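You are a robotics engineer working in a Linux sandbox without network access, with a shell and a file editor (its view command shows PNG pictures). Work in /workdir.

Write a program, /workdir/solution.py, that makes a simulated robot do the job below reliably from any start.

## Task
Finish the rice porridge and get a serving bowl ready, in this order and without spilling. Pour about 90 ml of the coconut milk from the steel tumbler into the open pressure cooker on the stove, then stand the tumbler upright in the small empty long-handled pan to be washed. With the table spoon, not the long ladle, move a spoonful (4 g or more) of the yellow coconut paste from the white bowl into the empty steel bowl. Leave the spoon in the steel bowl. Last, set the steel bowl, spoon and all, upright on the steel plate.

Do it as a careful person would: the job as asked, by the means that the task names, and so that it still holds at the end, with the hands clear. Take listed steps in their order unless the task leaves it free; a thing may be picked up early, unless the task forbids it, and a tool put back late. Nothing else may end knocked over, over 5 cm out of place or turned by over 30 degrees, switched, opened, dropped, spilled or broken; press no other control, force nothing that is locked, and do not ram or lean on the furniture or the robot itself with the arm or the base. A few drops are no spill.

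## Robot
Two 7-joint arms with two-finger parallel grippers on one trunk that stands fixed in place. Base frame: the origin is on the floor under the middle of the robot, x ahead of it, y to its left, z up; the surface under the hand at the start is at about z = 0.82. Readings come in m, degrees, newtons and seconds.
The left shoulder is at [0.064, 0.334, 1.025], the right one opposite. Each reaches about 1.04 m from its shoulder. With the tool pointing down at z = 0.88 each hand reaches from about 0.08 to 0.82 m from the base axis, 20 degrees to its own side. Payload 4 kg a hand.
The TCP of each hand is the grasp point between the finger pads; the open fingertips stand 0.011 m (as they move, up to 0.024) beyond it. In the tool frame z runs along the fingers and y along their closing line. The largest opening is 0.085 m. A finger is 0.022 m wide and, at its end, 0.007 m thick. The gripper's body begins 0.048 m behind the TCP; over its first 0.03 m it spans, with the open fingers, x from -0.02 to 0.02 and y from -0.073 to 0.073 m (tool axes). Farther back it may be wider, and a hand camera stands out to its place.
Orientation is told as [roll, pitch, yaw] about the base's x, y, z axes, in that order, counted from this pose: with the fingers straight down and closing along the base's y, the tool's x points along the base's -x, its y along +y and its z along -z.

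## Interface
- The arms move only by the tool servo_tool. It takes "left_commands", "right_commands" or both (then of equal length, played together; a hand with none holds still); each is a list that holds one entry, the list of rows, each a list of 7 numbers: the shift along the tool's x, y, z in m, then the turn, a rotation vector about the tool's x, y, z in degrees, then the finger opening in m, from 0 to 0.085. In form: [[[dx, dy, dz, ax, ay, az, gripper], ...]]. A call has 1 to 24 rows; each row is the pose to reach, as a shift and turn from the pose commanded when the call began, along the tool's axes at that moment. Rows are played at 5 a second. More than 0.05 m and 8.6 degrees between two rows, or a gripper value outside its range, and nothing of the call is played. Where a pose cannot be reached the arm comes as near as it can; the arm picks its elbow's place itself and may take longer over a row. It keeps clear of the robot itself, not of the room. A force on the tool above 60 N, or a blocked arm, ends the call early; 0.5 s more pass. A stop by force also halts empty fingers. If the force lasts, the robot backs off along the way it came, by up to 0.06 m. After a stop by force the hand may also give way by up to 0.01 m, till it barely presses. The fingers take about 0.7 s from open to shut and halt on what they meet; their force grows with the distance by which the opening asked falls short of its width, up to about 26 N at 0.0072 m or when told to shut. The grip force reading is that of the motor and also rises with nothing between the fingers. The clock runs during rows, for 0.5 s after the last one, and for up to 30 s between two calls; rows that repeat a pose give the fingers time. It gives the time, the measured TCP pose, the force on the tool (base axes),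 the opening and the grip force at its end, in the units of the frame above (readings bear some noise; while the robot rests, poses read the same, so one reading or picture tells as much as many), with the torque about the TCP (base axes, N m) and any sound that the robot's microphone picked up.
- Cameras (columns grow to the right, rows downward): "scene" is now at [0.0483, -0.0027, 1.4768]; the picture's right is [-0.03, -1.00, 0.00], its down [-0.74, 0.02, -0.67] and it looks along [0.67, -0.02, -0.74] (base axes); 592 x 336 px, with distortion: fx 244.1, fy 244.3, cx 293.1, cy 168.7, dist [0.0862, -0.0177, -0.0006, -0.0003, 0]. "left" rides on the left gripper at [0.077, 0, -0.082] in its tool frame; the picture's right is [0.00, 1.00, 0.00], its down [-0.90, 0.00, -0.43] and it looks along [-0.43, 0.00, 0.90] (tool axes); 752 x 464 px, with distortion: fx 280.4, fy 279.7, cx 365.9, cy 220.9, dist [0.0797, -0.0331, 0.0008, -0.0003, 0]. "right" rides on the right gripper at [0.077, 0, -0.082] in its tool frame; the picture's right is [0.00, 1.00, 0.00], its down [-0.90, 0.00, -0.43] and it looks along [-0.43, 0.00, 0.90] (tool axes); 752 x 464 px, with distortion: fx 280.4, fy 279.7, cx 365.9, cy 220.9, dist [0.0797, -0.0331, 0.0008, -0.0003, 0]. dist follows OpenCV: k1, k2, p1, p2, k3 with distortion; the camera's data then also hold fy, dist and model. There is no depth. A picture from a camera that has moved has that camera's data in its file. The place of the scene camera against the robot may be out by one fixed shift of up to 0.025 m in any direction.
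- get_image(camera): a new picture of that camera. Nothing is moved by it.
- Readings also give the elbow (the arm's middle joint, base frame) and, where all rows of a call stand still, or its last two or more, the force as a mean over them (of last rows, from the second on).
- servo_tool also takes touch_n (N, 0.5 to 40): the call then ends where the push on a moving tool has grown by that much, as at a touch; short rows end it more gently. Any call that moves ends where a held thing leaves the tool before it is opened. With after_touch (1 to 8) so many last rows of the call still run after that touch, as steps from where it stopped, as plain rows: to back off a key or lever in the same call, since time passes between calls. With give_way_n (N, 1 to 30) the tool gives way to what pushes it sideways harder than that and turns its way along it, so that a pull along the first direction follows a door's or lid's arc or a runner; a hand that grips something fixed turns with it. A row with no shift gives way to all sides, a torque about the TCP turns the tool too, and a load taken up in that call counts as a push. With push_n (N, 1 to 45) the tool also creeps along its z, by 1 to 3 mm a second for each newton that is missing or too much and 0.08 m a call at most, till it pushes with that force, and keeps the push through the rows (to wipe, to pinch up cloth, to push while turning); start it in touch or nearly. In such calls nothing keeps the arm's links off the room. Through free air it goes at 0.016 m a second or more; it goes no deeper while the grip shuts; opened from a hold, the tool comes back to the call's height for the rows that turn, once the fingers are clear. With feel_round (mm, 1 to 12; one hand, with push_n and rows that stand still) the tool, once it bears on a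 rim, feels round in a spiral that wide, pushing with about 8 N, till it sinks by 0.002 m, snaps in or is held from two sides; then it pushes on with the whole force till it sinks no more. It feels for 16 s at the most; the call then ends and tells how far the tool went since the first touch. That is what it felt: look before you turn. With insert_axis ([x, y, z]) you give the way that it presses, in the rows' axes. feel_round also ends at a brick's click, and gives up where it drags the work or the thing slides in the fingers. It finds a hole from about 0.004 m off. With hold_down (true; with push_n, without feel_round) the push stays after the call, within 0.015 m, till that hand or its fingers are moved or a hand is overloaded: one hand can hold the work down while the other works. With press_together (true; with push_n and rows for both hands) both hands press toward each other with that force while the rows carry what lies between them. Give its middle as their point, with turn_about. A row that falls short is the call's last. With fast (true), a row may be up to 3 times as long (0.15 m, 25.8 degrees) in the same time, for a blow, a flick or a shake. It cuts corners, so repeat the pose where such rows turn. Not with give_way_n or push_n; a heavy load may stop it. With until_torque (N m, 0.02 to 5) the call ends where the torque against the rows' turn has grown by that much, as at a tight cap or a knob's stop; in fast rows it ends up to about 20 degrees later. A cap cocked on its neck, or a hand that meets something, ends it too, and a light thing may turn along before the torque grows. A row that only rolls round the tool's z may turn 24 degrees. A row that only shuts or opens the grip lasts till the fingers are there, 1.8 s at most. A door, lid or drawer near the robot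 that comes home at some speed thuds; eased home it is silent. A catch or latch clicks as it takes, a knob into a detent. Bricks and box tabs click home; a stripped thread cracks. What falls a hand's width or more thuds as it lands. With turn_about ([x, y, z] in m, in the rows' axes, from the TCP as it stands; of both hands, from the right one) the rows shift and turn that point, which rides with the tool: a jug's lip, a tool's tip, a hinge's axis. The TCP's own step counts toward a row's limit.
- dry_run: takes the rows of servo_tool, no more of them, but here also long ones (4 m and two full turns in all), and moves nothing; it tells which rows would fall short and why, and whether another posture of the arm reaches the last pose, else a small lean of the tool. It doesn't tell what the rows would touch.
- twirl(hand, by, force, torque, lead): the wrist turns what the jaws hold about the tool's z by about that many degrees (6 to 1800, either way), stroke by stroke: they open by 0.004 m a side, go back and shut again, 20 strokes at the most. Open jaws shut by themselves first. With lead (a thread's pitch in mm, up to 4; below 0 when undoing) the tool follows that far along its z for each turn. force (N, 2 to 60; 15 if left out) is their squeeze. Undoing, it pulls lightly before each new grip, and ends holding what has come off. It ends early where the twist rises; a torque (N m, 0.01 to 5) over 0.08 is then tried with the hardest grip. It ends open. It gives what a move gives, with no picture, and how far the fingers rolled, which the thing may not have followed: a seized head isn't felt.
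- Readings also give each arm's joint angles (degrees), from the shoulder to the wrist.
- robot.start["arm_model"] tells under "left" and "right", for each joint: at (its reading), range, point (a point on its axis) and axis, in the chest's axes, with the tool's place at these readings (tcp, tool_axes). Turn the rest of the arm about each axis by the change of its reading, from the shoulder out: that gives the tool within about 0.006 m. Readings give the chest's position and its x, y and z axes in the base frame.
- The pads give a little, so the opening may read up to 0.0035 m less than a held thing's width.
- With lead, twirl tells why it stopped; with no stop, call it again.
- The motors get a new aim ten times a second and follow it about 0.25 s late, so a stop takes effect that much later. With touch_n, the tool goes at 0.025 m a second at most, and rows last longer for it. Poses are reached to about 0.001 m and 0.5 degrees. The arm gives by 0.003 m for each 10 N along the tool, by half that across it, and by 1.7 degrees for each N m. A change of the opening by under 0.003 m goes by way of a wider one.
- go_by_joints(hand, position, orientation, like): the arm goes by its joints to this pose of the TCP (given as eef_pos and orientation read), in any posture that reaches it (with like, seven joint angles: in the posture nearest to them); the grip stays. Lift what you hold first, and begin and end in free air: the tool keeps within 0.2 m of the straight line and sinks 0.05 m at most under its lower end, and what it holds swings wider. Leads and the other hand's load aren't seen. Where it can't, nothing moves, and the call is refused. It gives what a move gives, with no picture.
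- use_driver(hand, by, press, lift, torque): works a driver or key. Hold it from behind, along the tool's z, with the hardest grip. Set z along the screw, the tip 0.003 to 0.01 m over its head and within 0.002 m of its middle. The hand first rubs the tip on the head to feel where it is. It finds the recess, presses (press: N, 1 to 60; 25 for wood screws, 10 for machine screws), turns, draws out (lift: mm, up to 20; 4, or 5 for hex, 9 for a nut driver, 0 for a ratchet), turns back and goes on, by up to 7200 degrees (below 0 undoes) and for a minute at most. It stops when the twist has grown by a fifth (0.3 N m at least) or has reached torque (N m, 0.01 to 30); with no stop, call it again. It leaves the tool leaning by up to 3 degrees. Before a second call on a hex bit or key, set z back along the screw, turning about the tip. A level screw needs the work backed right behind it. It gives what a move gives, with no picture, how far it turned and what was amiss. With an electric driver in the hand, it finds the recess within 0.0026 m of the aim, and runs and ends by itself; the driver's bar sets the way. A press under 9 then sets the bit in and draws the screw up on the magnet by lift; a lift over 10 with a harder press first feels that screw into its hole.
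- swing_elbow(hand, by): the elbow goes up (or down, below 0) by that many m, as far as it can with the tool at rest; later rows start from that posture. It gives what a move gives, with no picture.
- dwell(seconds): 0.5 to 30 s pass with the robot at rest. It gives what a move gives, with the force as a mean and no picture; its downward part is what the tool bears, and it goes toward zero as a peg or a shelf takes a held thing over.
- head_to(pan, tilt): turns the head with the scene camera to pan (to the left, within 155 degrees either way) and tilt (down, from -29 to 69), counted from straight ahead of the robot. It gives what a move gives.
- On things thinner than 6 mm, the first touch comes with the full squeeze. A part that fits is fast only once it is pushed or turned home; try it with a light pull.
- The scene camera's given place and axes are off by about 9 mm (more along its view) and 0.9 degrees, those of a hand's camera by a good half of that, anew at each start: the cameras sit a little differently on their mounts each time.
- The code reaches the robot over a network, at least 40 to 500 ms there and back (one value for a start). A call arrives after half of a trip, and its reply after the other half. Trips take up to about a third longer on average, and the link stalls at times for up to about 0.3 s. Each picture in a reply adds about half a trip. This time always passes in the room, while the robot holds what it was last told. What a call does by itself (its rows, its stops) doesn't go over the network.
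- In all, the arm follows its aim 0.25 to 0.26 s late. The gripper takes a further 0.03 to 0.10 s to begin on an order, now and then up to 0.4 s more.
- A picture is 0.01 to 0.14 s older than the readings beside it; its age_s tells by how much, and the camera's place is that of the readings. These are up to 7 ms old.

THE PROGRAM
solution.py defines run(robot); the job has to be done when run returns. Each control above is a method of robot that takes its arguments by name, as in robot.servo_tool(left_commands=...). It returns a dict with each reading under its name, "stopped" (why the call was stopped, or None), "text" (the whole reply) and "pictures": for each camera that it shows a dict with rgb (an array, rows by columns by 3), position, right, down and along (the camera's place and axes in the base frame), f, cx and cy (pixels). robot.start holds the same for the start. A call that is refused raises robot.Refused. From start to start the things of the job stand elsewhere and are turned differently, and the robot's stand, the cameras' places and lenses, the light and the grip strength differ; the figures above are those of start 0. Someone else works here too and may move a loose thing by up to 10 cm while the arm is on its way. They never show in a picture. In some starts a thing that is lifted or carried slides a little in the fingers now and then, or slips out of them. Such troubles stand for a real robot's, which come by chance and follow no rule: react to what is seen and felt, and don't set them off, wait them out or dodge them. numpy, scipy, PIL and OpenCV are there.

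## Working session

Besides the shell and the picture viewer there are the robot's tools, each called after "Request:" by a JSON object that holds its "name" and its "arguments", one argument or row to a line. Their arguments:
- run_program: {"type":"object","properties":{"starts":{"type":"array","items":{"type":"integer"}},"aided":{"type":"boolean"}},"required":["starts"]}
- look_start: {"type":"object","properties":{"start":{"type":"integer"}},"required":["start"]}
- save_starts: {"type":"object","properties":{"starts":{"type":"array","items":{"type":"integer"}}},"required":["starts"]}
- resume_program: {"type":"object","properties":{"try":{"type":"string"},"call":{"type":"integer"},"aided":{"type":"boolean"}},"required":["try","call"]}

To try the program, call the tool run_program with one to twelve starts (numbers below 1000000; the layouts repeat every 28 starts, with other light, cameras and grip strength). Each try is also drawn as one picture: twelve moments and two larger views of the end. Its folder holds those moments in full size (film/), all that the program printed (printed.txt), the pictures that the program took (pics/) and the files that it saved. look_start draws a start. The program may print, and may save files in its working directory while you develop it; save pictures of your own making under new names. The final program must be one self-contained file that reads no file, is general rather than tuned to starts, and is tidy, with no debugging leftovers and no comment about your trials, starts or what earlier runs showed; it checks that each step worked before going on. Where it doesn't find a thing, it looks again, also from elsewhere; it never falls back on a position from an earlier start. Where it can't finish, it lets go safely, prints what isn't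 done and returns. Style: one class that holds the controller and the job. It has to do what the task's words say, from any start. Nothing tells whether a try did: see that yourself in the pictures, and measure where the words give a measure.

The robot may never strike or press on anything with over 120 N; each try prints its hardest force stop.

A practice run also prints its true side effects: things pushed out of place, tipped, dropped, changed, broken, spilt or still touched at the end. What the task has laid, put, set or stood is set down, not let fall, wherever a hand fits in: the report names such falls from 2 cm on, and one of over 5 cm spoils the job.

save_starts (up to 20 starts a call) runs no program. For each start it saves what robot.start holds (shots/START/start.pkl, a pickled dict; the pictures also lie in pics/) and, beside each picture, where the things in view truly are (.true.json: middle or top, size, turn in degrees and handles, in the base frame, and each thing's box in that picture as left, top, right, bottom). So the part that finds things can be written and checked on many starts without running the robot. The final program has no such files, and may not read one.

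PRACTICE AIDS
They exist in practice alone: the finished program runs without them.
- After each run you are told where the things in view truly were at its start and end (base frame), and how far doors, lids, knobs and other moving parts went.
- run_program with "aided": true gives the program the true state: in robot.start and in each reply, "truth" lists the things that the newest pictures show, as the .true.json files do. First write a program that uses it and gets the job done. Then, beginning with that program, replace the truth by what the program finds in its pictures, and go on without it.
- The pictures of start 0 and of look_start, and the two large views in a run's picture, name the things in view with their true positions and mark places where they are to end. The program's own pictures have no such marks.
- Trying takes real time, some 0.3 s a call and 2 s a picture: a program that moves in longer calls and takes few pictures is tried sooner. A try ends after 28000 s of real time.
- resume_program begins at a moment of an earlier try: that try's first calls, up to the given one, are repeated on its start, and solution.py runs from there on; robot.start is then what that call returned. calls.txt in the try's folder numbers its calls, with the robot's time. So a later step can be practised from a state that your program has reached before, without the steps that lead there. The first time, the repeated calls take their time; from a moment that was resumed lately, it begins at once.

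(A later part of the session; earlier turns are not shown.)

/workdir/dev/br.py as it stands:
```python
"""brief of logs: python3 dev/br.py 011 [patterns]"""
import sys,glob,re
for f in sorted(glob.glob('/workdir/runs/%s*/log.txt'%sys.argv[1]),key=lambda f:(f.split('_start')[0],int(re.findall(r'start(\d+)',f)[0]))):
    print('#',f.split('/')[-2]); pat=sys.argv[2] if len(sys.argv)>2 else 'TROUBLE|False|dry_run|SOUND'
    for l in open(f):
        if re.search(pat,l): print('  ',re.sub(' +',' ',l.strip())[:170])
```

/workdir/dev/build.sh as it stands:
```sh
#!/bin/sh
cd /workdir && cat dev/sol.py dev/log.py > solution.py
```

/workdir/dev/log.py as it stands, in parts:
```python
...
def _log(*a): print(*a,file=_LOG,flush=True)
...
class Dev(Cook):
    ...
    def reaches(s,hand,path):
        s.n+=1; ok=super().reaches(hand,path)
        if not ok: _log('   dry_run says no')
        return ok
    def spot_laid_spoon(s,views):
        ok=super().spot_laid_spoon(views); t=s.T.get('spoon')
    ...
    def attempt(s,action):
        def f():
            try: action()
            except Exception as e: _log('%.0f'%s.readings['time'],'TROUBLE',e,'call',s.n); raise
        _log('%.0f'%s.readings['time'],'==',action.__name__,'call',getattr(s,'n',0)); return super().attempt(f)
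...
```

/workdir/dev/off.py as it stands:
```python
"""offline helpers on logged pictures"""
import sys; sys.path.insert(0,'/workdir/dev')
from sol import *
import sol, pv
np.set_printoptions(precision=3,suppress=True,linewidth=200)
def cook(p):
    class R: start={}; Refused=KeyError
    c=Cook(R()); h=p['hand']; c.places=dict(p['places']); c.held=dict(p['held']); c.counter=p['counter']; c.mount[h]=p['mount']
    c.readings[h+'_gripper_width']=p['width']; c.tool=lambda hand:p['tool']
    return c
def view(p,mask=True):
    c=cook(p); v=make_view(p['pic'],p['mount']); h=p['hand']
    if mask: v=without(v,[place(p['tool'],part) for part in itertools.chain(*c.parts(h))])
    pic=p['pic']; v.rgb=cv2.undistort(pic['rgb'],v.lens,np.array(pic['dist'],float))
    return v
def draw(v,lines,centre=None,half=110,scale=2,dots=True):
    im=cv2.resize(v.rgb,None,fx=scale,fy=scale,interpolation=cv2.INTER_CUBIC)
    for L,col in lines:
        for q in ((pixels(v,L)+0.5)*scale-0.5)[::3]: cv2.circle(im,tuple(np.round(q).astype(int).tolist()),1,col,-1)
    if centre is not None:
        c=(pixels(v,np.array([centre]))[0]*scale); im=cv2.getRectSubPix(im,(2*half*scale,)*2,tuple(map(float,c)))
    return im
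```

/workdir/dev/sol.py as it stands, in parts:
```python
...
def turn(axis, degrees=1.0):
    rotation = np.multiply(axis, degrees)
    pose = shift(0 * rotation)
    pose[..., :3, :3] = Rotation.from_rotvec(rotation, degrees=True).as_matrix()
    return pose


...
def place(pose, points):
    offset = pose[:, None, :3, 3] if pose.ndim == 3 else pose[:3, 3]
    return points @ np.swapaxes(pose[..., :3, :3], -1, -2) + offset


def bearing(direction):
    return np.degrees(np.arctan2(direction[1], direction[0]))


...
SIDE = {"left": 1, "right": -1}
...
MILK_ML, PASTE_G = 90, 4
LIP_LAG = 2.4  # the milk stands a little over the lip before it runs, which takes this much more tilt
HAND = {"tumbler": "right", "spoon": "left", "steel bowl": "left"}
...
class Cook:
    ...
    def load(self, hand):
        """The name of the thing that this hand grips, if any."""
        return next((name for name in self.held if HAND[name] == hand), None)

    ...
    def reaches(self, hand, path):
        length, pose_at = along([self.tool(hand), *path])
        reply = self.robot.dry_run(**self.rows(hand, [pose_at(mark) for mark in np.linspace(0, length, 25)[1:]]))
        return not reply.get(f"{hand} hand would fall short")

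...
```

View /workdir/out/a.png

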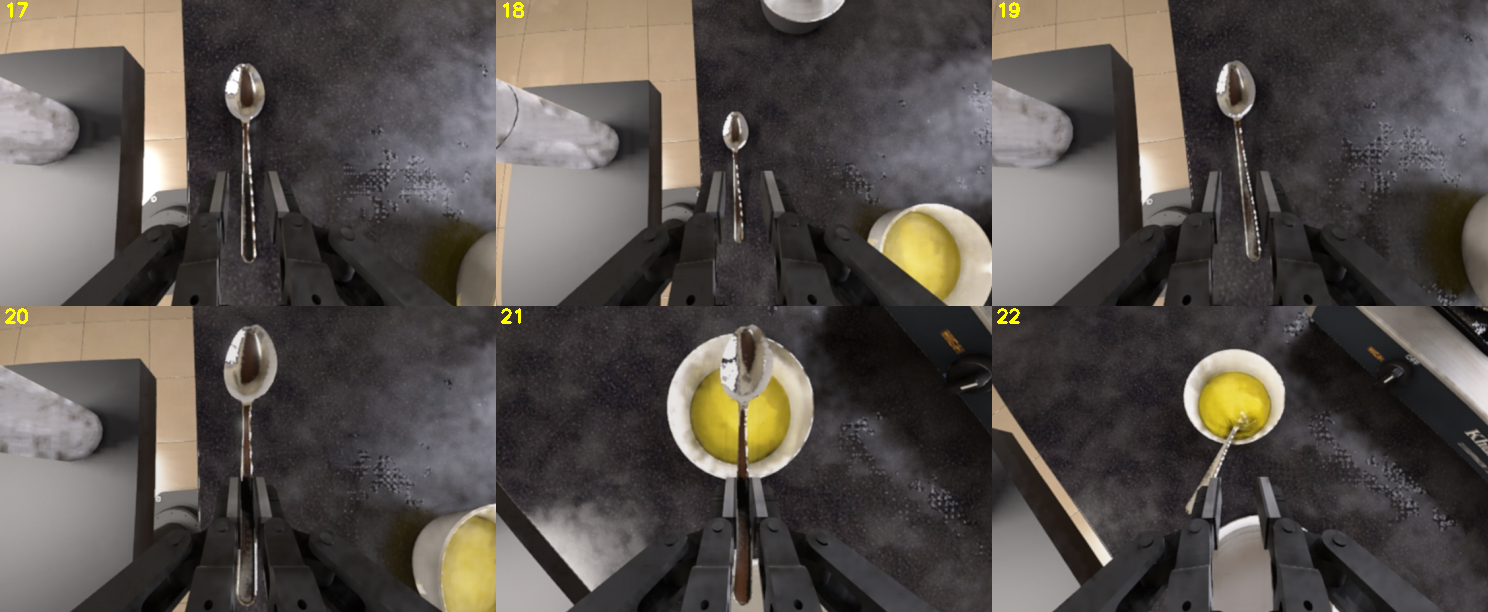

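```bash
cd /workdir && python3 - <<'E'
s=open('dev/log.py').read()
def rep(a,b):
    global s
    assert s.count(a)==1,(s.count(a),a)
    s=s.replace(a,b)
rep("WEIGH=2","WEIGH=0")
rep('''        s.n+=1; ok=super().reaches(hand,path)
        if not ok: _log('   dry_run says no')
        return ok
''','''        s.n+=1; real=s.robot
        class R:
            def dry_run(_,**a): s.dry=real.dry_run(**a); return s.dry
        s.robot=R()
        try: ok=super().reaches(hand,path)
        finally: s.robot=real
        if not ok: _log('   dry_run says no: heading %.0f'%bearing(place(turn(Z,90),path[-1][:3,1])),s.readings[hand+'_joint angles'],s.dry['text'].replace('\\n',' | ')[:600])
        return ok
''')
rep('''_log('%.0f'%s.readings['time'],'TROUBLE',e,'call',s.n); raise''','''_log('%.0f'%s.readings['time'],'TROUBLE',e,'call',s.n,[(s.readings[h+'_gripper_width'],s.readings[h+'_joint angles']) for h in SIDE]); raise''')
open('dev/log.py','w').write(s)
s=open('dev/sol.py').read()
rep("LIP_LAG = 2.4","LIP_LAG = 2.8")
open('dev/sol.py','w').write(s)
E
dev/build.sh; python3 - <<'E'
import pickle
d=pickle.load(open('/workdir/shots/0/start.pkl','rb'))
print([j['range'] for j in d['arm_model']['left']['joints']] if 'joints' in d['arm_model']['left'] else d['arm_model']['left'].keys())
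E
```

```text
dict_keys(['at', 'range', 'point', 'axis', 'slides', 'tcp', 'tool_axes'])
```

Request:
{"name": "run_program", "arguments": {
  "starts": [1,7,8,9,10,11,12,13],
  "aided": true
}}

```text
start 1: the program ran to its end; ended at 272 s after 142 calls; force stops 0; side effects: none; picture: runs/012_start1/film.png
truly, at the start (base frame, m): tumbler of coconut milk middle [0.702, -0.104, 0.866], turned -86.0 degrees; pressure cooker middle [0.893, 0.008, 1.003], turned -90.0 degrees; milk pan middle [0.608, -0.36, 0.869], turned -172.0 degrees; spoon middle [0.384, 0.145, 0.829], turned -47.0 degrees; white bowl of coconut paste middle [0.578, 0.122, 0.85], turned 79.0 degrees; steel bowl middle [0.391, 0.352, 0.845], turned 86.0 degrees; steel plate top [0.461, -0.09, 0.821], turned 82.0 degrees; right burner knob middle [0.766, -0.341, 0.873], turned to 0.0 degrees (shut 0.0, open 180.0); steel plate middle [0.461, -0.09, 0.83], turned 82.0 degrees; lighter button middle [0.817, -0.182, 0.916], slid to -0.0 (shut 0.0, open 0.014); ladle middle [0.418, -0.677, 0.825], turned -89.0 degrees
truly, at the end (base frame, m): tumbler of coconut milk middle [0.682, -0.355, 0.872], turned 173.0 degrees; pressure cooker middle [0.893, 0.008, 1.003], turned -90.0 degrees; milk pan middle [0.608, -0.36, 0.869], turned -172.0 degrees; spoon middle [0.416, -0.064, 0.869], turned -31.0 degrees; white bowl of coconut paste middle [0.578, 0.122, 0.85], turned 79.0 degrees; steel bowl middle [0.461, -0.091, 0.849], turned 106.0 degrees; steel plate top [0.461, -0.09, 0.821], turned 82.0 degrees; ladle middle [0.418, -0.677, 0.825], turned -89.0 degrees
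truly, parts that move: right burner knob turns from 0 (shut) to 180 (open) degrees: 0 at the start, 0 to 0 on the way, -0 at the end; lighter button slides from 0 (shut) to 14 (open) mm: -0 at the start, -0 to -0 on the way, -0 at the end; left burner knob turns from 0 (shut) to 180 (open) degrees: 0 at the start, 0 to 0 on the way, -0 at the end; left pot cupboard door turns from 0 (shut) to 108 (open) degrees: 0 at the start, 0 to 0 on the way, 0 at the end; right pot cupboard door turns from 0 (shut) to 108 (open) degrees: 0 at the start, 0 to 0 on the way, 0 at the end; top left drawer unit drawer slides from 0 (shut) to 475 (open) mm: 0 at the start, 0 to 0 on the way, 0 at the end
Poured 96 ml of coconut milk.
Moved about 13 g of coconut paste.
The job is done.

start 7: the program ran to its end; ended at 295 s after 141 calls; force stops 0; side effects: none; picture: runs/012_start7/film.png
truly, at the start (base frame, m): tumbler of coconut milk middle [0.659, -0.253, 0.866], turned -115.0 degrees; pressure cooker middle [0.843, -0.042, 1.003], turned -90.0 degrees; milk pan middle [0.559, -0.494, 0.869], turned -54.0 degrees; spoon middle [0.319, 0.033, 0.829], turned 70.0 degrees; white bowl of coconut paste middle [0.539, 0.037, 0.85], turned -10.0 degrees; steel bowl middle [0.437, 0.252, 0.845], turned 52.0 degrees; steel plate top [0.4, -0.19, 0.821], turned -90.0 degrees; steel plate middle [0.4, -0.19, 0.83], turned -90.0 degrees; right burner knob middle [0.716, -0.391, 0.873], turned to 0.0 degrees (shut 0.0, open 180.0)
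truly, at the end (base frame, m): tumbler of coconut milk middle [0.518, -0.431, 0.871], turned -155.0 degrees; pressure cooker middle [0.843, -0.042, 1.003], turned -90.0 degrees; milk pan middle [0.559, -0.494, 0.869], turned -54.0 degrees; spoon middle [0.355, -0.167, 0.869], turned -28.0 degrees; white bowl of coconut paste middle [0.539, 0.037, 0.85], turned -10.0 degrees; steel bowl middle [0.4, -0.19, 0.849], turned -6.0 degrees; steel plate top [0.4, -0.19, 0.821], turned -90.0 degrees; ladle middle [0.368, -0.727, 0.825], turned -89.0 degrees; steel plate middle [0.4, -0.19, 0.83], turned -90.0 degrees
truly, parts that move: right burner knob turns from 0 (shut) to 180 (open) degrees: 0 at the start, 0 to 0 on the way, 0 at the end; lighter button slides from 0 (shut) to 14 (open) mm: -0 at the start, -0 to -0 on the way, -0 at the end; left burner knob turns from 0 (shut) to 180 (open) degrees: 0 at the start, 0 to 0 on the way, 0 at the end; right pot cupboard door turns from 0 (shut) to 108 (open) degrees: 0 at the start, 0 to 0 on the way, 0 at the end; left pot cupboard door turns from 0 (shut) to 108 (open) degrees: 0 at the start, 0 to 0 on the way, 0 at the end; top left drawer unit drawer slides from 0 (shut) to 475 (open) mm: 0 at the start, 0 to 0 on the way, 0 at the end
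Poured 91 ml of coconut milk.
Moved about 14 g of coconut paste.
The job is done.

start 8: the program ran to its end; ended at 296 s after 157 calls; force stops 0; side effects: spilled 11 ml or g; something was spilt; picture: runs/012_start8/film.png
truly, at the start (base frame, m): tumbler of coconut milk middle [0.67, 0.119, 0.866], turned -32.0 degrees; pressure cooker middle [0.893, 0.058, 1.003], turned -90.0 degrees; milk pan middle [0.554, -0.327, 0.869], turned 163.0 degrees; spoon middle [0.499, 0.102, 0.829], turned 23.0 degrees; white bowl of coconut paste middle [0.577, 0.326, 0.85], turned -77.0 degrees; steel bowl middle [0.509, 0.508, 0.845], turned -26.0 degrees; steel plate top [0.45, -0.09, 0.821], turned -90.0 degrees; ladle middle [0.418, -0.627, 0.825], turned -89.0 degrees; steel plate middle [0.45, -0.09, 0.83], turned -90.0 degrees
truly, at the end (base frame, m): tumbler of coconut milk middle [0.624, -0.351, 0.871], turned 6.0 degrees; pressure cooker middle [0.893, 0.058, 1.003], turned -90.0 degrees; milk pan middle [0.554, -0.327, 0.869], turned 163.0 degrees; spoon middle [0.504, 0.103, 0.829], turned 23.0 degrees; white bowl of coconut paste middle [0.577, 0.326, 0.85], turned -77.0 degrees; steel bowl middle [0.509, 0.508, 0.845], turned -26.0 degrees; steel plate top [0.45, -0.09, 0.821], turned -90.0 degrees; ladle middle [0.418, -0.627, 0.825], turned -89.0 degrees
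truly, parts that move: right burner knob turns from 0 (shut) to 180 (open) degrees: 0 at the start, 0 to 0 on the way, 0 at the end; left burner knob turns from 0 (shut) to 180 (open) degrees: 0 at the start, 0 to 0 on the way, 0 at the end; lighter button slides from 0 (shut) to 14 (open) mm: -0 at the start, -0 to -0 on the way, -0 at the end; gas cock turns from 0 (shut) to 90 (open) degrees: 90 at the start, 90 to 90 on the way, 90 at the end; right pot cupboard door turns from 0 (shut) to 108 (open) degrees: 0 at the start, 0 to 0 on the way, 0 at the end
Poured 92 ml of coconut milk.
Trouble: there is no free way to the steel bowl.
Trouble: there is no free way to the steel bowl.
Trouble: there is no free way to the steel bowl.
Trouble: there is no free way to the steel bowl.
Not done: move a spoonful of paste into the steel bowl; leave the spoon in the steel bowl; set the steel bowl on the plate.

start 9: the program ran to its end; ended at 114 s after 64 calls; force stops 0; side effects: milk tumbler is still touched; picture: runs/012_start9/film.png
truly, at the start (base frame, m): tumbler of coconut milk middle [0.512, -0.047, 0.866], turned -5.0 degrees; pressure cooker middle [0.843, 0.058, 1.003], turned -90.0 degrees; milk pan middle [0.587, -0.305, 0.869], turned -90.0 degrees; spoon middle [0.386, 0.061, 0.829], turned 106.0 degrees; white bowl of coconut paste middle [0.472, 0.26, 0.85], turned 117.0 degrees; steel bowl middle [0.464, 0.491, 0.845], turned -127.0 degrees; steel plate top [0.382, -0.284, 0.821], turned -97.0 degrees; steel plate middle [0.382, -0.284, 0.83], turned -97.0 degrees; ladle middle [0.368, -0.627, 0.825], turned -89.0 degrees; right burner knob middle [0.716, -0.291, 0.873], turned to 0.0 degrees (shut 0.0, open 180.0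)
truly, at the end (base frame, m): tumbler of coconut milk middle [0.513, -0.049, 0.949], turned -55.0 degrees; pressure cooker middle [0.843, 0.058, 1.003], turned -90.0 degrees; milk pan middle [0.587, -0.305, 0.869], turned -90.0 degrees; spoon middle [0.386, 0.061, 0.829], turned 106.0 degrees; white bowl of coconut paste middle [0.472, 0.26, 0.85], turned 117.0 degrees; steel bowl middle [0.464, 0.491, 0.845], turned -127.0 degrees; steel plate top [0.382, -0.284, 0.821], turned -97.0 degrees; left burner knob middle [0.716, 0.02, 0.873], turned to 0.0 degrees (shut 0.0, open 180.0); lighter button middle [0.767, -0.132, 0.916], slid to -0.0 (shut 0.0, open 0.014); steel plate middle [0.382, -0.284, 0.83], turned -97.0 degrees; right burner knob middle [0.716, -0.291, 0.873], turned to 0.0 degrees (shut 0.0, open 180.0); gas lighter middle [0.855, -0.139, 0.915], turned -94.0 degrees; gas stove middle [0.874, -0.146, 0.867], turned -90.0 degrees; left burner head middle [0.894, 0.05, 0.914], turned -90.0 degrees; left pan support middle [0.894, 0.05, 0.919], turned -90.0 degrees; pressure weight middle [0.785, 0.265, 0.837], turned -90.0 degrees
truly, parts that move: right burner knob turns from 0 (shut) to 180 (open) degrees: 0 at the start, 0 to 0 on the way, 0 at the end; left burner knob turns from 0 (shut) to 180 (open) degrees: 0 at the start, 0 to 0 on the way, 0 at the end; lighter button slides from 0 (shut) to 14 (open) mm: -0 at the start, -0 to -0 on the way, -0 at the end
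Trouble: there is no free way to the cooker.
Trouble: there is no free way to the cooker.
Trouble: there is no free way to the cooker.
Trouble: there is no free way to the cooker.
Trouble: the right hand did not get there: out of reach.
Not done: pour the coconut milk into the cooker; stand the tumbler in the pan; move a spoonful of paste into the steel bowl; leave the spoon in the steel bowl; set the steel bowl on the plate.

start 10: the program ran to its end; ended at 297 s after 144 calls; force stops 0; side effects: none; picture: runs/012_start10/film.png
truly, at the start (base frame, m): tumbler of coconut milk middle [0.695, 0.021, 0.866], turned -100.0 degrees; pressure cooker middle [0.893, -0.042, 1.003], turned -90.0 degrees; milk pan middle [0.499, -0.421, 0.869], turned -166.0 degrees; spoon middle [0.35, 0.249, 0.829], turned 80.0 degrees; white bowl of coconut paste middle [0.393, 0.003, 0.85], turned -175.0 degrees; steel bowl middle [0.571, 0.25, 0.845], turned 119.0 degrees; steel plate top [0.45, -0.19, 0.821], turned -90.0 degrees; steel plate middle [0.45, -0.19, 0.83], turned -90.0 degrees
truly, at the end (base frame, m): tumbler of coconut milk middle [0.571, -0.407, 0.871], turned 151.0 degrees; pressure cooker middle [0.893, -0.042, 1.003], turned -90.0 degrees; milk pan middle [0.499, -0.421, 0.869], turned -166.0 degrees; spoon middle [0.4, -0.177, 0.869], turned -20.0 degrees; white bowl of coconut paste middle [0.393, 0.003, 0.85], turned -175.0 degrees; steel bowl middle [0.45, -0.194, 0.849], turned 45.0 degrees; steel plate top [0.45, -0.19, 0.821], turned -90.0 degrees; ladle middle [0.418, -0.727, 0.825], turned -89.0 degrees
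truly, parts that move: right burner knob turns from 0 (shut) to 180 (open) degrees: 0 at the start, 0 to 0 on the way, 0 at the end; lighter button slides from 0 (shut) to 14 (open) mm: -0 at the start, -0 to -0 on the way, -0 at the end; left burner knob turns from 0 (shut) to 180 (open) degrees: 0 at the start, 0 to 0 on the way, 0 at the end; left pot cupboard door turns from 0 (shut) to 108 (open) degrees: 0 at the start, 0 to 0 on the way, 0 at the end; right pot cupboard door turns from 0 (shut) to 108 (open) degrees: 0 at the start, 0 to 0 on the way, 0 at the end; top left drawer unit drawer slides from 0 (shut) to 475 (open) mm: 0 at the start, 0 to 0 on the way, 0 at the end
Poured 93 ml of coconut milk.
Moved about 15 g of coconut paste.
The job is done.

start 11: the program ran to its end; ended at 274 s after 141 calls; force stops 0; side effects: none; picture: runs/012_start11/film.png
truly, at the start (base frame, m): tumbler of coconut milk middle [0.571, -0.172, 0.866], turned 51.0 degrees; pressure cooker middle [0.843, 0.008, 1.003], turned -90.0 degrees; milk pan middle [0.563, -0.426, 0.869], turned 84.0 degrees; spoon middle [0.352, 0.257, 0.829], turned -110.0 degrees; white bowl of coconut paste middle [0.526, 0.128, 0.85], turned -18.0 degrees; steel bowl middle [0.513, 0.326, 0.845], turned 24.0 degrees; steel plate top [0.368, -0.099, 0.821], turned 7.0 degrees; steel plate middle [0.368, -0.099, 0.83], turned 7.0 degrees; ladle middle [0.368, -0.677, 0.825], turned -89.0 degrees; right burner knob middle [0.716, -0.341, 0.873], turned to 0.0 degrees (shut 0.0, open 180.0)
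truly, at the end (base frame, m): tumbler of coconut milk middle [0.553, -0.499, 0.871], turned 117.0 degrees; pressure cooker middle [0.843, 0.008, 1.003], turned -90.0 degrees; milk pan middle [0.563, -0.426, 0.869], turned 84.0 degrees; spoon middle [0.386, -0.053, 0.869], turned -111.0 degrees; white bowl of coconut paste middle [0.526, 0.128, 0.85], turned -18.0 degrees; steel bowl middle [0.368, -0.1, 0.849], turned -38.0 degrees; steel plate top [0.368, -0.099, 0.821], turned 7.0 degrees; ladle middle [0.368, -0.677, 0.825], turned -89.0 degrees
truly, parts that move: right burner knob turns from 0 (shut) to 180 (open) degrees: 0 at the start, 0 to 0 on the way, 0 at the end; lighter button slides from 0 (shut) to 14 (open) mm: -0 at the start, -0 to -0 on the way, -0 at the end; left burner knob turns from 0 (shut) to 180 (open) degrees: 0 at the start, 0 to 0 on the way, 0 at the end; gas cock turns from 0 (shut) to 90 (open) degrees: 90 at the start, 90 to 90 on the way, 90 at the end; left pot cupboard door turns from 0 (shut) to 108 (open) degrees: 0 at the start, 0 to 0 on the way, 0 at the end; top left drawer unit drawer slides from 0 (shut) to 475 (open) mm: 0 at the start, 0 to 0 on the way, 0 at the end; right pot cupboard door turns from 0 (shut) to 108 (open) degrees: 0 at the start, 0 to 0 on the way, 0 at the end
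Poured 91 ml of coconut milk.
Moved about 17 g of coconut paste.
The job is done.

start 12: the program ran to its end; ended at 367 s after 198 calls; force stops 0; side effects: spilled 12 ml or g; something was spilt; picture: runs/012_start12/film.png
truly, at the start (base frame, m): tumbler of coconut milk middle [0.564, 0.015, 0.866], turned -176.0 degrees; pressure cooker middle [0.893, 0.058, 1.003], turned -90.0 degrees; milk pan middle [0.57, -0.497, 0.869], turned -98.0 degrees; spoon middle [0.397, 0.313, 0.829], turned -150.0 degrees; white bowl of coconut paste middle [0.441, 0.049, 0.85], turned -3.0 degrees; steel bowl middle [0.524, 0.515, 0.845], turned -40.0 degrees; steel plate top [0.425, -0.158, 0.821], turned 102.0 degrees; steel plate middle [0.425, -0.158, 0.83], turned 102.0 degrees; ladle middle [0.418, -0.627, 0.825], turned -89.0 degrees
truly, at the end (base frame, m): tumbler of coconut milk middle [0.583, -0.422, 0.871], turned 72.0 degrees; pressure cooker middle [0.893, 0.058, 1.003], turned -90.0 degrees; milk pan middle [0.57, -0.497, 0.869], turned -98.0 degrees; spoon middle [0.49, -0.151, 0.873], turned 171.0 degrees; white bowl of coconut paste middle [0.441, 0.049, 0.85], turned -3.0 degrees; steel bowl middle [0.426, -0.158, 0.849], turned -135.0 degrees; steel plate top [0.425, -0.158, 0.821], turned 102.0 degrees; ladle middle [0.418, -0.627, 0.825], turned -89.0 degrees
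truly, parts that move: right burner knob turns from 0 (shut) to 180 (open) degrees: 0 at the start, 0 to 0 on the way, 0 at the end; left burner knob turns from 0 (shut) to 180 (open) degrees: 0 at the start, 0 to 0 on the way, 0 at the end; lighter button slides from 0 (shut) to 14 (open) mm: -0 at the start, -0 to -0 on the way, -0 at the end; left pot cupboard door turns from 0 (shut) to 108 (open) degrees: 0 at the start, 0 to 0 on the way, 0 at the end; top left drawer unit drawer slides from 0 (shut) to 475 (open) mm: 0 at the start, 0 to 0 on the way, 0 at the end; second left drawer unit drawer slides from 0 (shut) to 475 (open) mm: 0 at the start, 0 to 0 on the way, 0 at the end; right pot cupboard door turns from 0 (shut) to 108 (open) degrees: 0 at the start, 0 to 0 on the way, 0 at the end; left store cupboard door turns from 0 (shut) to 108 (open) degrees: 0 at the start, 0 to 0 on the way, 0 at the end
Trouble: the tumbler is not in the fingers.
Poured 89 ml of coconut milk.
Moved about 10 g of coconut paste.
Trouble: the steel bowl is not in the fingers.
The job is done.

start 13: the program ran to its end; ended at 271 s after 141 calls; force stops 0; side effects: none; picture: runs/012_start13/film.png
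truly, at the start (base frame, m): tumbler of coconut milk middle [0.579, -0.185, 0.866], turned 95.0 degrees; pressure cooker middle [0.843, -0.042, 1.003], turned -90.0 degrees; milk pan middle [0.519, -0.425, 0.869], turned 168.0 degrees; spoon middle [0.322, 0.162, 0.829], turned -105.0 degrees; white bowl of coconut paste middle [0.54, 0.05, 0.85], turned -90.0 degrees; steel bowl middle [0.399, 0.436, 0.845], turned 156.0 degrees; steel plate top [0.377, -0.156, 0.821], turned -10.0 degrees; steel plate middle [0.377, -0.156, 0.83], turned -10.0 degrees; right burner knob middle [0.716, -0.391, 0.873], turned to 0.0 degrees (shut 0.0, open 180.0)
truly, at the end (base frame, m): tumbler of coconut milk middle [0.59, -0.442, 0.871], turned -169.0 degrees; pressure cooker middle [0.843, -0.042, 1.003], turned -90.0 degrees; milk pan middle [0.519, -0.425, 0.869], turned 168.0 degrees; spoon middle [0.337, -0.121, 0.87], turned -40.0 degrees; white bowl of coconut paste middle [0.54, 0.05, 0.85], turned -91.0 degrees; steel bowl middle [0.378, -0.157, 0.849], turned 145.0 degrees; steel plate top [0.377, -0.156, 0.821], turned -10.0 degrees; ladle middle [0.368, -0.727, 0.825], turned -89.0 degrees
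truly, parts that move: right burner knob turns from 0 (shut) to 180 (open) degrees: 0 at the start, 0 to 0 on the way, 0 at the end; lighter button slides from 0 (shut) to 14 (open) mm: -0 at the start, -0 to -0 on the way, -0 at the end; left burner knob turns from 0 (shut) to 180 (open) degrees: 0 at the start, 0 to 0 on the way, 0 at the end; gas cock turns from 0 (shut) to 90 (open) degrees: 90 at the start, 90 to 90 on the way, 90 at the end; left pot cupboard door turns from 0 (shut) to 108 (open) degrees: 0 at the start, 0 to 0 on the way, 0 at the end; top left drawer unit drawer slides from 0 (shut) to 475 (open) mm: 0 at the start, 0 to 0 on the way, 0 at the end; second left drawer unit drawer slides from 0 (shut) to 475 (open) mm: 0 at the start, 0 to 0 on the way, 0 at the end; right pot cupboard door turns from 0 (shut) to 108 (open) degrees: 0 at the start, 0 to 0 on the way, 0 at the end
Poured 90 ml of coconut milk.
Moved about 18 g of coconut paste.
The job is done.
```

```bash
cd /workdir; grep -m3 dry_run runs/012_start8/log.txt | cut -c1-700; grep -m3 dry_run runs/012_start9/log.txt | cut -c1-700; grep -c dry_run runs/012*/log.txt; grep -E "^[0-9]+ (at|TROU)" runs/012_start9/log.txt | cut -c1-170;  grep -E "^[0-9]+ (at|TROU)" runs/012_start8/log.txt | cut -c1-150|head -8; python3 dev/br.py 012_start12 'TROUBLE|False|SOUND|grip [ts][ut]|stop|laid' | cut -c1-150; python3 - <<'E'
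import pickle
d=pickle.load(open('/workdir/shots/0/start.pkl','rb'))
print(d['arm_model']['left']['range'],d['arm_model']['right']['range'])
E
```

```text
   dry_run says no: heading 80 [-108.4, -31.5, -111.7, 123.6, -20.4, 17.6, -25.7] left hand would fall short: row 15, 16, 17, 18 (row 15: joint 1, 6 at its end (1 is at the shoulder); short by 0.017 m and 9.0 degrees; another posture of the arm reaches the last pose)
   dry_run says no: heading 80 [-108.4, -31.5, -111.7, 123.6, -20.4, 17.6, -25.7] left hand would fall short: row 15, 16, 17, 18 (row 15: joint 1, 6 at its end (1 is at the shoulder); short by 0.017 m and 9.0 degrees; another posture of the arm reaches the last pose)
   dry_run says no: heading -40 [-108.4, -31.5, -111.7, 123.6, -20.4, 17.6, -25.7] left hand would fall short: row 7, 8, 9, 10, 11, 22, 23, 24 (row 7: joint 1 at its end (1 is at the shoulder); short by 0.017 m and 4.0 degrees; another posture of the arm reaches the last pose)
   dry_run says no: heading 64 [140.8, -60.4, 100.4, 128.3, -55.9, -22.1, 115.5] right hand would fall short: row 17, 18, 19, 20, 21, 22, 23, 24 (row 17: joint 1 at its end (1 is at the shoulder); short by 0.006 m and 3.0 degrees; another posture of the arm reaches the last pose)
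   dry_run says no: heading 54 [140.8, -60.4, 100.4, 128.3, -55.9, -22.1, 115.5] right hand would fall short: row 16, 17, 18, 19, 20, 21, 22, 23, 24 (row 16: joint 1 at its end (1 is at the shoulder); short by 0.008 m and 4.0 degrees; another posture of the arm reaches the last pose)
   dry_run says no: heading 74 [140.8, -60.4, 100.4, 128.3, -55.9, -22.1, 115.5] right hand would fall short: row 17, 18, 19, 20, 21, 22, 23, 24 (row 17: joint 1 at its end (1 is at the shoulder); short by 0.004 m and 2.0 degrees; another posture of the arm reaches the last pose)
runs/012_start1/log.txt:0
runs/012_start10/log.txt:2
runs/012_start11/log.txt:0
runs/012_start12/log.txt:0
runs/012_start13/log.txt:0
runs/012_start7/log.txt:0
runs/012_start8/log.txt:32
runs/012_start9/log.txt:20
81 at tumbler heading 60 risk 0.23 [113.2, -38.4, 100.6, 136.3, -59.1, 8.1, 118.0]
94 TROUBLE there is no free way to the cooker call 46 [(0.0853, [-16.7, -18.5, 13.8, 104.4, -4.2, 71.0, 21.7]), (0.0651, [140.8, -60.4, 100.4, 128.3, -55.9, -22.1, 115.5]
99 TROUBLE there is no free way to the cooker call 52 [(0.0853, [-16.7, -18.5, 13.8, 104.4, -4.2, 71.0, 21.7]), (0.0651, [138.4, -46.9, 102.0, 125.6, -71.7, -9.7, 123.1])
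99 TROUBLE there is no free way to the cooker call 57 [(0.0853, [-16.7, -18.5, 13.8, 104.4, -4.2, 71.0, 21.7]), (0.0651, [138.4, -46.9, 102.0, 125.6, -71.7, -9.7, 123.1])
99 TROUBLE there is no free way to the cooker call 62 [(0.0853, [-16.7, -18.5, 13.8, 104.4, -4.2, 71.0, 21.7]), (0.0651, [138.4, -46.9, 102.0, 125.6, -71.7, -9.7, 123.1])
114 TROUBLE the right hand did not get there: out of reach call 64 [(0.0853, [-16.9, -18.8, 13.4, 105.0, -4.0, 70.6, 20.9]), (0.0651, [175.3, -56.2, 92.9, 129.8, -66.1, -
82 at tumbler heading 50 risk 0.00 [-11.9, 40.6, -54.8, 109.0, -51.2, -10.7, 84.7]
102 at cooker heading 63 risk 6.16 [13.5, 48.6, 9.0, 33.2, -42.7, 57.0, 46.0]
134 at pan heading 83 risk 0.74 [-25.8, 42.3, 20.7, 78.4, -54.1, 101.6, 137.4]
163 at spoon heading 24 risk 0.16 [-82.8, -34.9, -108.3, 103.8, -3.2, 43.6, -58.0]
183 at white bowl heading 30 risk 0.05 [-109.4, -27.8, -113.6, 122.2, -4.6, 18.2, -39.4]
199 TROUBLE there is no free way to the steel bowl call 99 [(0.0105, [-108.4, -31.5, -111.7, 123.6, -20.4, 17.6, -25.7]), (0.0789, [-34.7, -17.5, 2.8,
207 at white bowl heading 30 risk 0.03 [-109.5, -29.9, -110.3, 120.7, -17.9, 20.7, -25.4]
223 TROUBLE there is no free way to the steel bowl call 116 [(0.0105, [-101.7, -35.5, -105.8, 127.2, -32.6, 14.5, -16.5]), (0.0789, [-34.7, -17.5, 2.8
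# 012_start12
   grip tumbler [ 1.284 0.975 -0.747] [-0. -0.43 -0. ] w 0.0644 milk 148.3 err [ 0.455 -0.347 -0.045] tilt 0/0
   102 stop stopped in row 11 (right hand): the held thing left the tool; the comm [[0.7348, -0.0134, 1.0731], [0.2, -0.3, 0.3], 0.0001]
   102 TROUBLE the tumbler is not in the fingers call 43 [(0.0856, [-17.2, -18.6, 13.7, 105.3, -4.4, 70.2, 22.2]), (0.0001, [13.2, 44.0, 11.9, 59.1, -
   spot tumbler 1 0.015 False 0.18 [ 0.731 -0.008] 0 err [ 66.607 -28.996] yaw 152
   grip tumbler [-1.624 -1.35 -1.09 ] [-0. 1.589 -0. ] w 0.0658 milk 138.1 err [-1.218 -1.275 -0.603] tilt 0/2
   grip tumbler [-0.847 -0.5 0.007] [0. 0.722 0. ] w 0.0658 milk 138.2 err [-0.319 -1.922 -0.253] tilt 2/1
   grip tumbler [1.547 0.2 0.009] [-0. -0.785 -0. ] w 0.0658 milk 59.6 err [ 0.364 -0.752 -0.025] tilt 2/1
   grip tumbler [-0.014 0.15 0.378] [ 0. -0.495 0. ] w 0.0658 milk 58.5 err [-0.678 0.003 -0.083] tilt 2/1
   188 stop stopped in row 9 (right hand): the force on the tool changed by as muc [[0.5826, -0.4194, 0.8906], [-0.3, -0.2, -0.4], 0.0651]
   218 stop stopped in row 7 (left hand): the force on the tool changed by as much [[0.432, 0.3318, 0.8459], [0.9, -0.7, 1.8], 0.0237]
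   279 stop stopped in row 7 (left hand): the force on the tool changed by as much [[0.4657, 0.5646, 0.8979], [-0.1, 0.1, -0.2], 0.0097]
   laid 2 True 0.22 yaw -38 true -40 26
   laid 1 True 0.25 yaw -42 true -40 26
   laid 1 True 0.31 yaw -35 true -40 26
   304 TROUBLE the steel bowl is not in the fingers call 155 [(0.0001, [-0.8, 12.5, 14.9, 113.4, 2.0, 35.4, 44.9]), (0.0792, [-53.6, -17.9, -9.4, 103.
   spot steel bowl 1 0.015 False 0.00 [0.509 0.496] 0 err [16.6 49.503] yaw -54
   laid 2 False 0.13 yaw -101 true -107 30
   laid 1 False 0.12 yaw -101 true -107 30
   laid 1 True 0.15 yaw -100 true -107 30
   grip steel bowl [ 1. -3.75 1. ] [-0. 0. 0.] w 0.0028 err [-1.809 -3.915 1.007] tilt 1/0
   grip steel bowl [ 0.506 1.45 -0.573] [-0. -0.75 -0. ] w 0.0028 err [-3.03 -0.517 0.424] tilt 0/1
   354 stop stopped in row 8 (left hand): the force on the tool changed by as much [[0.3731, -0.1246, 0.8758], [-0.5, 0.4, 0.2], 0.0028]
   laid 2 True 0.15 yaw -177 true 171 28
   laid 2 True 0.15 yaw -177 true 171 28
[[-175.0, 175.0], [-126.0, 126.0], [-175.0, 175.0], [2.0, 145.0], [-175.0, 175.0], [-117.0, 117.0], [-175.0, 175.0]] [[-175.0, 175.0], [-126.0, 126.0], [-175.0, 175.0], [2.0, 145.0], [-175.0, 175.0], [-117.0, 117.0], [-175.0, 175.0]]
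```

```bash
cd /workdir && sed -n '/== pour_milk/,/== stand/p' runs/012_start12/log.txt | cut -c1-130 | head -32; sed -n '38,45p;150,157p' runs/012_start12/calls.txt; ls runs/012_start12/film; cat > dev/t6.py <<'E'
from off import *
P=pv.load('012_start12')
for k,p in enumerate(P):
    if 9<k<17: print(k,p['T']['tumbler'],p['tool'][:3,3])
    if 'steel bowl' in p['T'] and k>28: print(k,p['T']['steel bowl'],p['T']['spoon'],p['tool'][:3,3],p['where'][-4:])
E
python3 dev/t6.py
```

```text
59 == pour_milk call 28
83 at tumbler heading 110 risk 0.27 [1.6, 53.6, 5.1, 57.7, -51.9, 93.9, 120.2]
84 pic 8 right call 33
   spot tumbler 1 0.015 True 0.78 [0.564 0.015] 0 err [ 0.41 -0.36] yaw -176
88 pic 9 right call 36
   spot tumbler 1 0.015 True 0.77 [0.565 0.014] 0 err [ 0.5  -0.79] yaw -176
97 pic 10 right call 41
   grip tumbler [ 1.284  0.975 -0.747] [-0.   -0.43 -0.  ] w 0.0644 milk 148.3 err [ 0.455 -0.347 -0.045] tilt 0/0
102 stop stopped in row 11 (right hand): the held thing left the tool; the comm [[0.7348, -0.0134, 1.0731], [0.2, -0.3, 0.3], 0.00
102 TROUBLE the tumbler is not in the fingers call 43 [(0.0856, [-17.2, -18.6, 13.7, 105.3, -4.4, 70.2, 22.2]), (0.0001, [13.2, 44
102 == back_off call 43
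103 == pour_milk call 44
108 at tumbler heading 1 risk 0.82 [79.5, 39.1, 52.1, 105.6, -141.1, -7.7, 97.6]
109 pic 11 right call 49
   spot tumbler 1 0.015 False 0.18 [ 0.731 -0.008] 0 err [ 66.607 -28.996] yaw 152
112 pic 12 right call 52
115 at tumbler heading 1 risk 0.00 [36.4, 23.8, 8.2, 94.6, -162.1, -36.4, 139.1]
116 pic 13 right call 56
120 pic 14 right call 59
   spot tumbler 2 0.13 True 0.68 [0.664 0.02 ] 0 err [-0.273 -0.786] yaw 152
124 at tumbler heading 10 risk 0.00 [95.7, 41.2, 69.7, 118.3, -114.8, 9.1, 72.5]
125 pic 15 right call 63
   spot tumbler 1 0.015 True 0.65 [0.664 0.02 ] 0 err [-0.143 -0.556] yaw 152
128 pic 16 right call 66
   spot tumbler 1 0.015 True 0.75 [0.664 0.021] 0 err [-0.003 -0.286] yaw 152
137 pic 17 right call 71
   grip tumbler [-1.624 -1.35  -1.09 ] [-0.     1.589 -0.   ] w 0.0658 milk 138.1 err [-1.218 -1.275 -0.603] tilt 0/2
143 at cooker heading 64 risk 4.20 [27.0, 51.1, 55.6, 39.9, -84.7, 67.6, 56.4]
144 pic 18 right call 75
   grip tumbler [-0.847 -0.5    0.007] [0.    0.722 0.   ] w 0.0658 milk 138.2 err [-0.319 -1.922 -0.253] tilt 2/1
   spot cooker 1 0.015 True 0.57 [0.953 0.049] 156 err [ 1.72 -0.24] yaw -90
170 pic 19 right call 83
38 94.0 s servo_tool
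39 95.8 s servo_tool
40 97.1 s dwell
41 97.3 s get_image
42 98.9 s dry_run
43 101.8 s servo_tool
44 102.9 s servo_tool
45 104.2 s servo_tool
150 294.9 s servo_tool
151 296.2 s dwell
152 296.4 s get_image
153 300.5 s servo_tool
154 301.9 s servo_tool
155 304.4 s servo_tool
156 305.7 s servo_tool
157 306.8 s servo_tool
00_0s.png
01_23s.png
02_41s.png
03_83s.png
04_105s.png
05_127s.png
06_153s.png
07_188s.png
08_224s.png
09_279s.png
10_329s.png
11_367s.png
10 (array([0.563, 0.016, 0.906]), -176.0, 0) [0.564 0.012 0.923]
11 (array([0.664, 0.021, 0.866]), 152.0, 0) [ 0.613 -0.012  0.975]
12 (array([0.664, 0.021, 0.866]), 152.0, 0) [ 0.612 -0.012  1.024]
13 (array([0.664, 0.021, 0.866]), 152.0, 0) [ 0.6   -0.098  0.993]
14 (array([0.664, 0.021, 0.866]), 152.0, 0) [0.594 0.081 0.991]
15 (array([0.664, 0.021, 0.866]), 152.0, 0) [ 0.543 -0.     0.972]
16 (array([0.664, 0.021, 0.866]), 152.0, 0) [0.606 0.01  0.926]
29 (array([0.524, 0.515, 0.845]), -40.0, 0) (array([0.494, 0.542, 0.914]), -40.0, 3) [0.466 0.564 0.933] ['leave_spoon', 'approach', 'look', 'photo']
30 (array([0.524, 0.515, 0.845]), -40.0, 0) (array([0.484, 0.55 , 0.865]), -40.0, 26) [0.451 0.577 0.985] ['f', 'leave_spoon', 'look', 'photo']
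31 (array([0.524, 0.515, 0.845]), -40.0, 0) (array([0.484, 0.55 , 0.865]), -40.0, 26) [0.451 0.576 1.046] ['f', 'leave_spoon', 'look', 'photo']
32 (array([0.524, 0.515, 0.845]), -40.0, 0) (array([0.484, 0.55 , 0.865]), -40.0, 26) [0.443 0.436 1.012] ['pick_up', 'approach', 'look', 'photo']
33 (array([0.524, 0.515, 0.845]), -40.0, 0) (array([0.484, 0.55 , 0.865]), -40.0, 26) [0.471 0.447 0.939] ['pick_up', 'approach', 'look', 'photo']
34 (array([0.492, 0.446, 0.845]), -54.0, 0) (array([0.495, 0.515, 0.871]), -107.0, 30) [0.461 0.421 1.014] ['pick_up', 'approach', 'look', 'photo']
35 (array([0.492, 0.446, 0.845]), -54.0, 0) (array([0.495, 0.515, 0.871]), -107.0, 30) [0.462 0.421 1.063] ['pick_up', 'approach', 'look_for', 'photo']
36 (array([0.492, 0.446, 0.845]), -54.0, 0) (array([0.495, 0.515, 0.871]), -107.0, 30) [0.367 0.451 1.004] ['approach', 'look_for', 'look', 'photo']
37 (array([0.492, 0.446, 0.845]), -54.0, 0) (array([0.495, 0.515, 0.871]), -107.0, 30) [0.394 0.626 1.002] ['approach', 'look_for', 'look', 'photo']
38 (array([0.492, 0.446, 0.845]), -54.0, 0) (array([0.495, 0.515, 0.871]), -107.0, 30) [0.401 0.384 1.012] ['pick_up', 'approach', 'look', 'photo']
39 (array([0.492, 0.446, 0.845]), -54.0, 0) (array([0.495, 0.515, 0.871]), -107.0, 30) [0.426 0.387 0.938] ['pick_up', 'approach', 'look', 'photo']
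40 (array([0.489, 0.443, 0.936]), -55.0, 1) (array([0.493, 0.507, 0.96 ]), -109.0, 29) [0.446 0.396 0.962] ['serve_bowl', 'stand_on', 'pick_up', 'photo']
41 (array([ 0.457, -0.115,  0.953]), -135.0, 0) (array([ 0.521, -0.108,  0.977]), 172.0, 29) [ 0.403 -0.082  0.979] ['stand_on', 'approach', 'look', 'photo']
42 (array([ 0.426, -0.158,  0.849]), -135.0, 0) (array([ 0.49 , -0.151,  0.873]), 171.0, 28) [ 0.358 -0.101  0.961] ['serve_bowl', 'stand_on', 'look', 'photo']
43 (array([ 0.426, -0.158,  0.849]), -135.0, 0) (array([ 0.49 , -0.151,  0.873]), 171.0, 28) [ 0.345 -0.078  1.037] ['serve_bowl', 'stand_on', 'look', 'photo']
```

```bash
cd /workdir && python3 - <<'E'
import glob,re
for f in sorted(glob.glob('runs/01[12]*/log.txt')):
    out=[]
    for l in open(f):
        m=re.match(r'\d+ at (.*) heading (\S+) risk (\S+) \[(.*)\]',l)
        if m:
            q=[round(float(x)) for x in m[4].split(',')]
            out.append('%s%s(%d,%d,%d)'%(m[1][:2],m[2],*q[:3]))
    print(f.split('/')[1][4:],' '.join(out[:9]))
E
cat dev/kin.py | head -50
```

```text
start1 tu10(-7,29,-49) co63(11,47,14) pa87(-23,53,24)
start2 tu60(-2,23,10) co62(12,47,20) pa-59(-117,-78,-79) sp-80(26,9,27) sp-80(21,-8,29) sp-79(36,12,24) wh-40(35,16,20) st-60(-19,40,34) st-60(-26,43,28)
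start3 tu50(33,23,41) co64(24,49,41) pa-66(15,51,-31) sp-35(4,0,-23) wh-70(-26,35,-43) st-70(-58,41,-48) st-60(-62,38,-46) st-50(-42,3,-38) pl-120(7,28,-55)
start4 tu20(-10,32,-61) co63(-12,60,-88) pa-97(-143,-59,-144) sp88(-86,-42,-98) sp86(-85,-39,-99) wh50(-107,-41,-129) sp50(-95,-43,-124) sp20(-85,-35,-131) sp-10(-49,0,-121)
start5 tu10(9,30,-40) co57(-12,60,-86) pa-33(-27,31,-60) sp112(-109,-60,-92) sp30(-61,-21,-112) sp111(-111,-45,-110) wh60(-111,-57,-124) st60(-110,-43,-117) st60(-104,-50,-111)
start6 tu50(9,25,5) co58(16,44,22) pa-55(-116,-73,-88) sp93(-96,-56,-85) wh40(-76,-79,-70) st-40(-81,30,-44) st-30(-84,26,-46) st-20(-27,4,-34) pl-110(19,31,-54)
start1 tu10(-7,29,-49) co57(-11,60,-85) pa-83(-135,-50,-146) sp-46(16,-4,-3) wh-60(1,23,-5) st-50(-48,8,-5) st-50(-65,9,-22) st-60(-38,31,-25) pl-40(14,30,-25)
start10 tu20(7,32,-43) co58(-18,58,-81) pa-88(-146,-56,-145) sp79(-92,-82,-53) wh10(-76,-101,-34) st60(-111,-92,-53) st50(-97,-61,-93) st40(-124,-18,-100) pl-30(-115,-36,-135)
start11 tu-10(-77,-80,-61) co55(-140,-57,-85) pa55(-89,41,-49) sp-111(15,23,48) wh-60(20,18,31) st-60(-10,25,31) st-50(-8,20,31) st-40(43,0,23) pl-100(63,11,5)
start12 tu110(2,54,5) tu1(80,39,52) tu1(36,24,8) tu10(96,41,70) co64(27,51,56) pa-68(-119,-72,-84) sp-151(-7,36,5) wh-110(2,31,-3) st-40(-45,29,12)
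start13 tu-10(-80,-79,-61) co41(-135,-60,-76) pa86(-64,56,-43) sp-104(20,10,33) wh-70(23,26,29) st-30(-15,14,56) st-30(-24,12,47) st-40(-32,31,37) pl-50(46,17,8)
start7 tu-10(-98,-36,-101) co41(-168,-28,-174) pa-50(-127,-25,-148) sp70(64,37,-11) wh40(52,40,-12) st30(46,10,-8) st30(47,8,0) st20(30,-9,43) pl-40(58,28,22)
start8 tu50(-12,41,-55) co63(14,49,9) pa83(-26,42,21) sp24(-83,-35,-108) wh30(-109,-28,-114) wh30(-110,-30,-110) wh30(-101,-35,-102) wh30(-108,-36,-102)
start9 tu60(113,-38,101)
import numpy as np, pickle
from scipy.spatial.transform import Rotation as Rot
R0=np.diag([-1.,1.,-1.])
def rot(axis,deg):
    a=np.asarray(axis,float); a=a/np.linalg.norm(a); t=np.radians(deg)
    K=np.array([[0,-a[2],a[1]],[a[2],0,-a[0]],[-a[1],a[0],0]])
    return np.eye(3)+np.sin(t)*K+(1-np.cos(t))*K@K
X,Y,Z=np.eye(3)
class Arm:
    def __init__(s,m,chest):
        s.at=np.array(m['at']); s.rng=np.array(m['range']); s.pt=np.array(m['point'])+chest
        s.ax=np.array(m['axis']); s.ax/=np.linalg.norm(s.ax,axis=1)[:,None]
        s.tcp=np.array(m['tcp'])+chest; s.R=np.array(m['tool_axes']).T
    def fk(s,q):
        R=np.eye(3); t=np.zeros(3); P=[];A=[]
        for i in range(7):
            P.append(R@s.pt[i]+t); A.append(R@s.ax[i])
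            r=rot(s.ax[i],q[i]-s.at[i])
            t=t+R@(s.pt[i]-r@s.pt[i]); R=R@r
        return R@s.tcp+t,R@s.R,np.array(P),np.array(A)
    def ik(s,p,R,q,n=60,margin=3):
        q=np.array(q,float)
        for _ in range(n):
            tp,tR,P,A=s.fk(q)
            e=np.r_[p-tp,0.3*Rot.from_matrix(R@tR.T).as_rotvec()]
            if np.linalg.norm(e)<3e-4: return q,0
            J=np.vstack([np.cross(A,tp-P).T,0.3*A.T])
            free=np.ones(7)
            for k in range(3):
                Jf=J*free
                dq=np.degrees(Jf.T@np.linalg.solve(Jf@Jf.T+1e-4*np.eye(6),e))
                m=np.abs(dq).max()
                if m>15: dq*=15/m
                hit=((q+dq<s.rng[:,0]+margin)|(q+dq>s.rng[:,1]-margin))&(free>0)
                if not hit.any(): break
                free[hit]=0
            q=np.clip(q+dq,s.rng[:,0]+margin,s.rng[:,1]-margin)
        return q,np.linalg.norm(e)
def arms(i=0):
    d=pickle.load(open(f'/workdir/shots/{i}/start.pkl','rb'))
    return {h:Arm(d['arm_model'][h],np.array(d['chest position'])) for h in('left','right')},d
```

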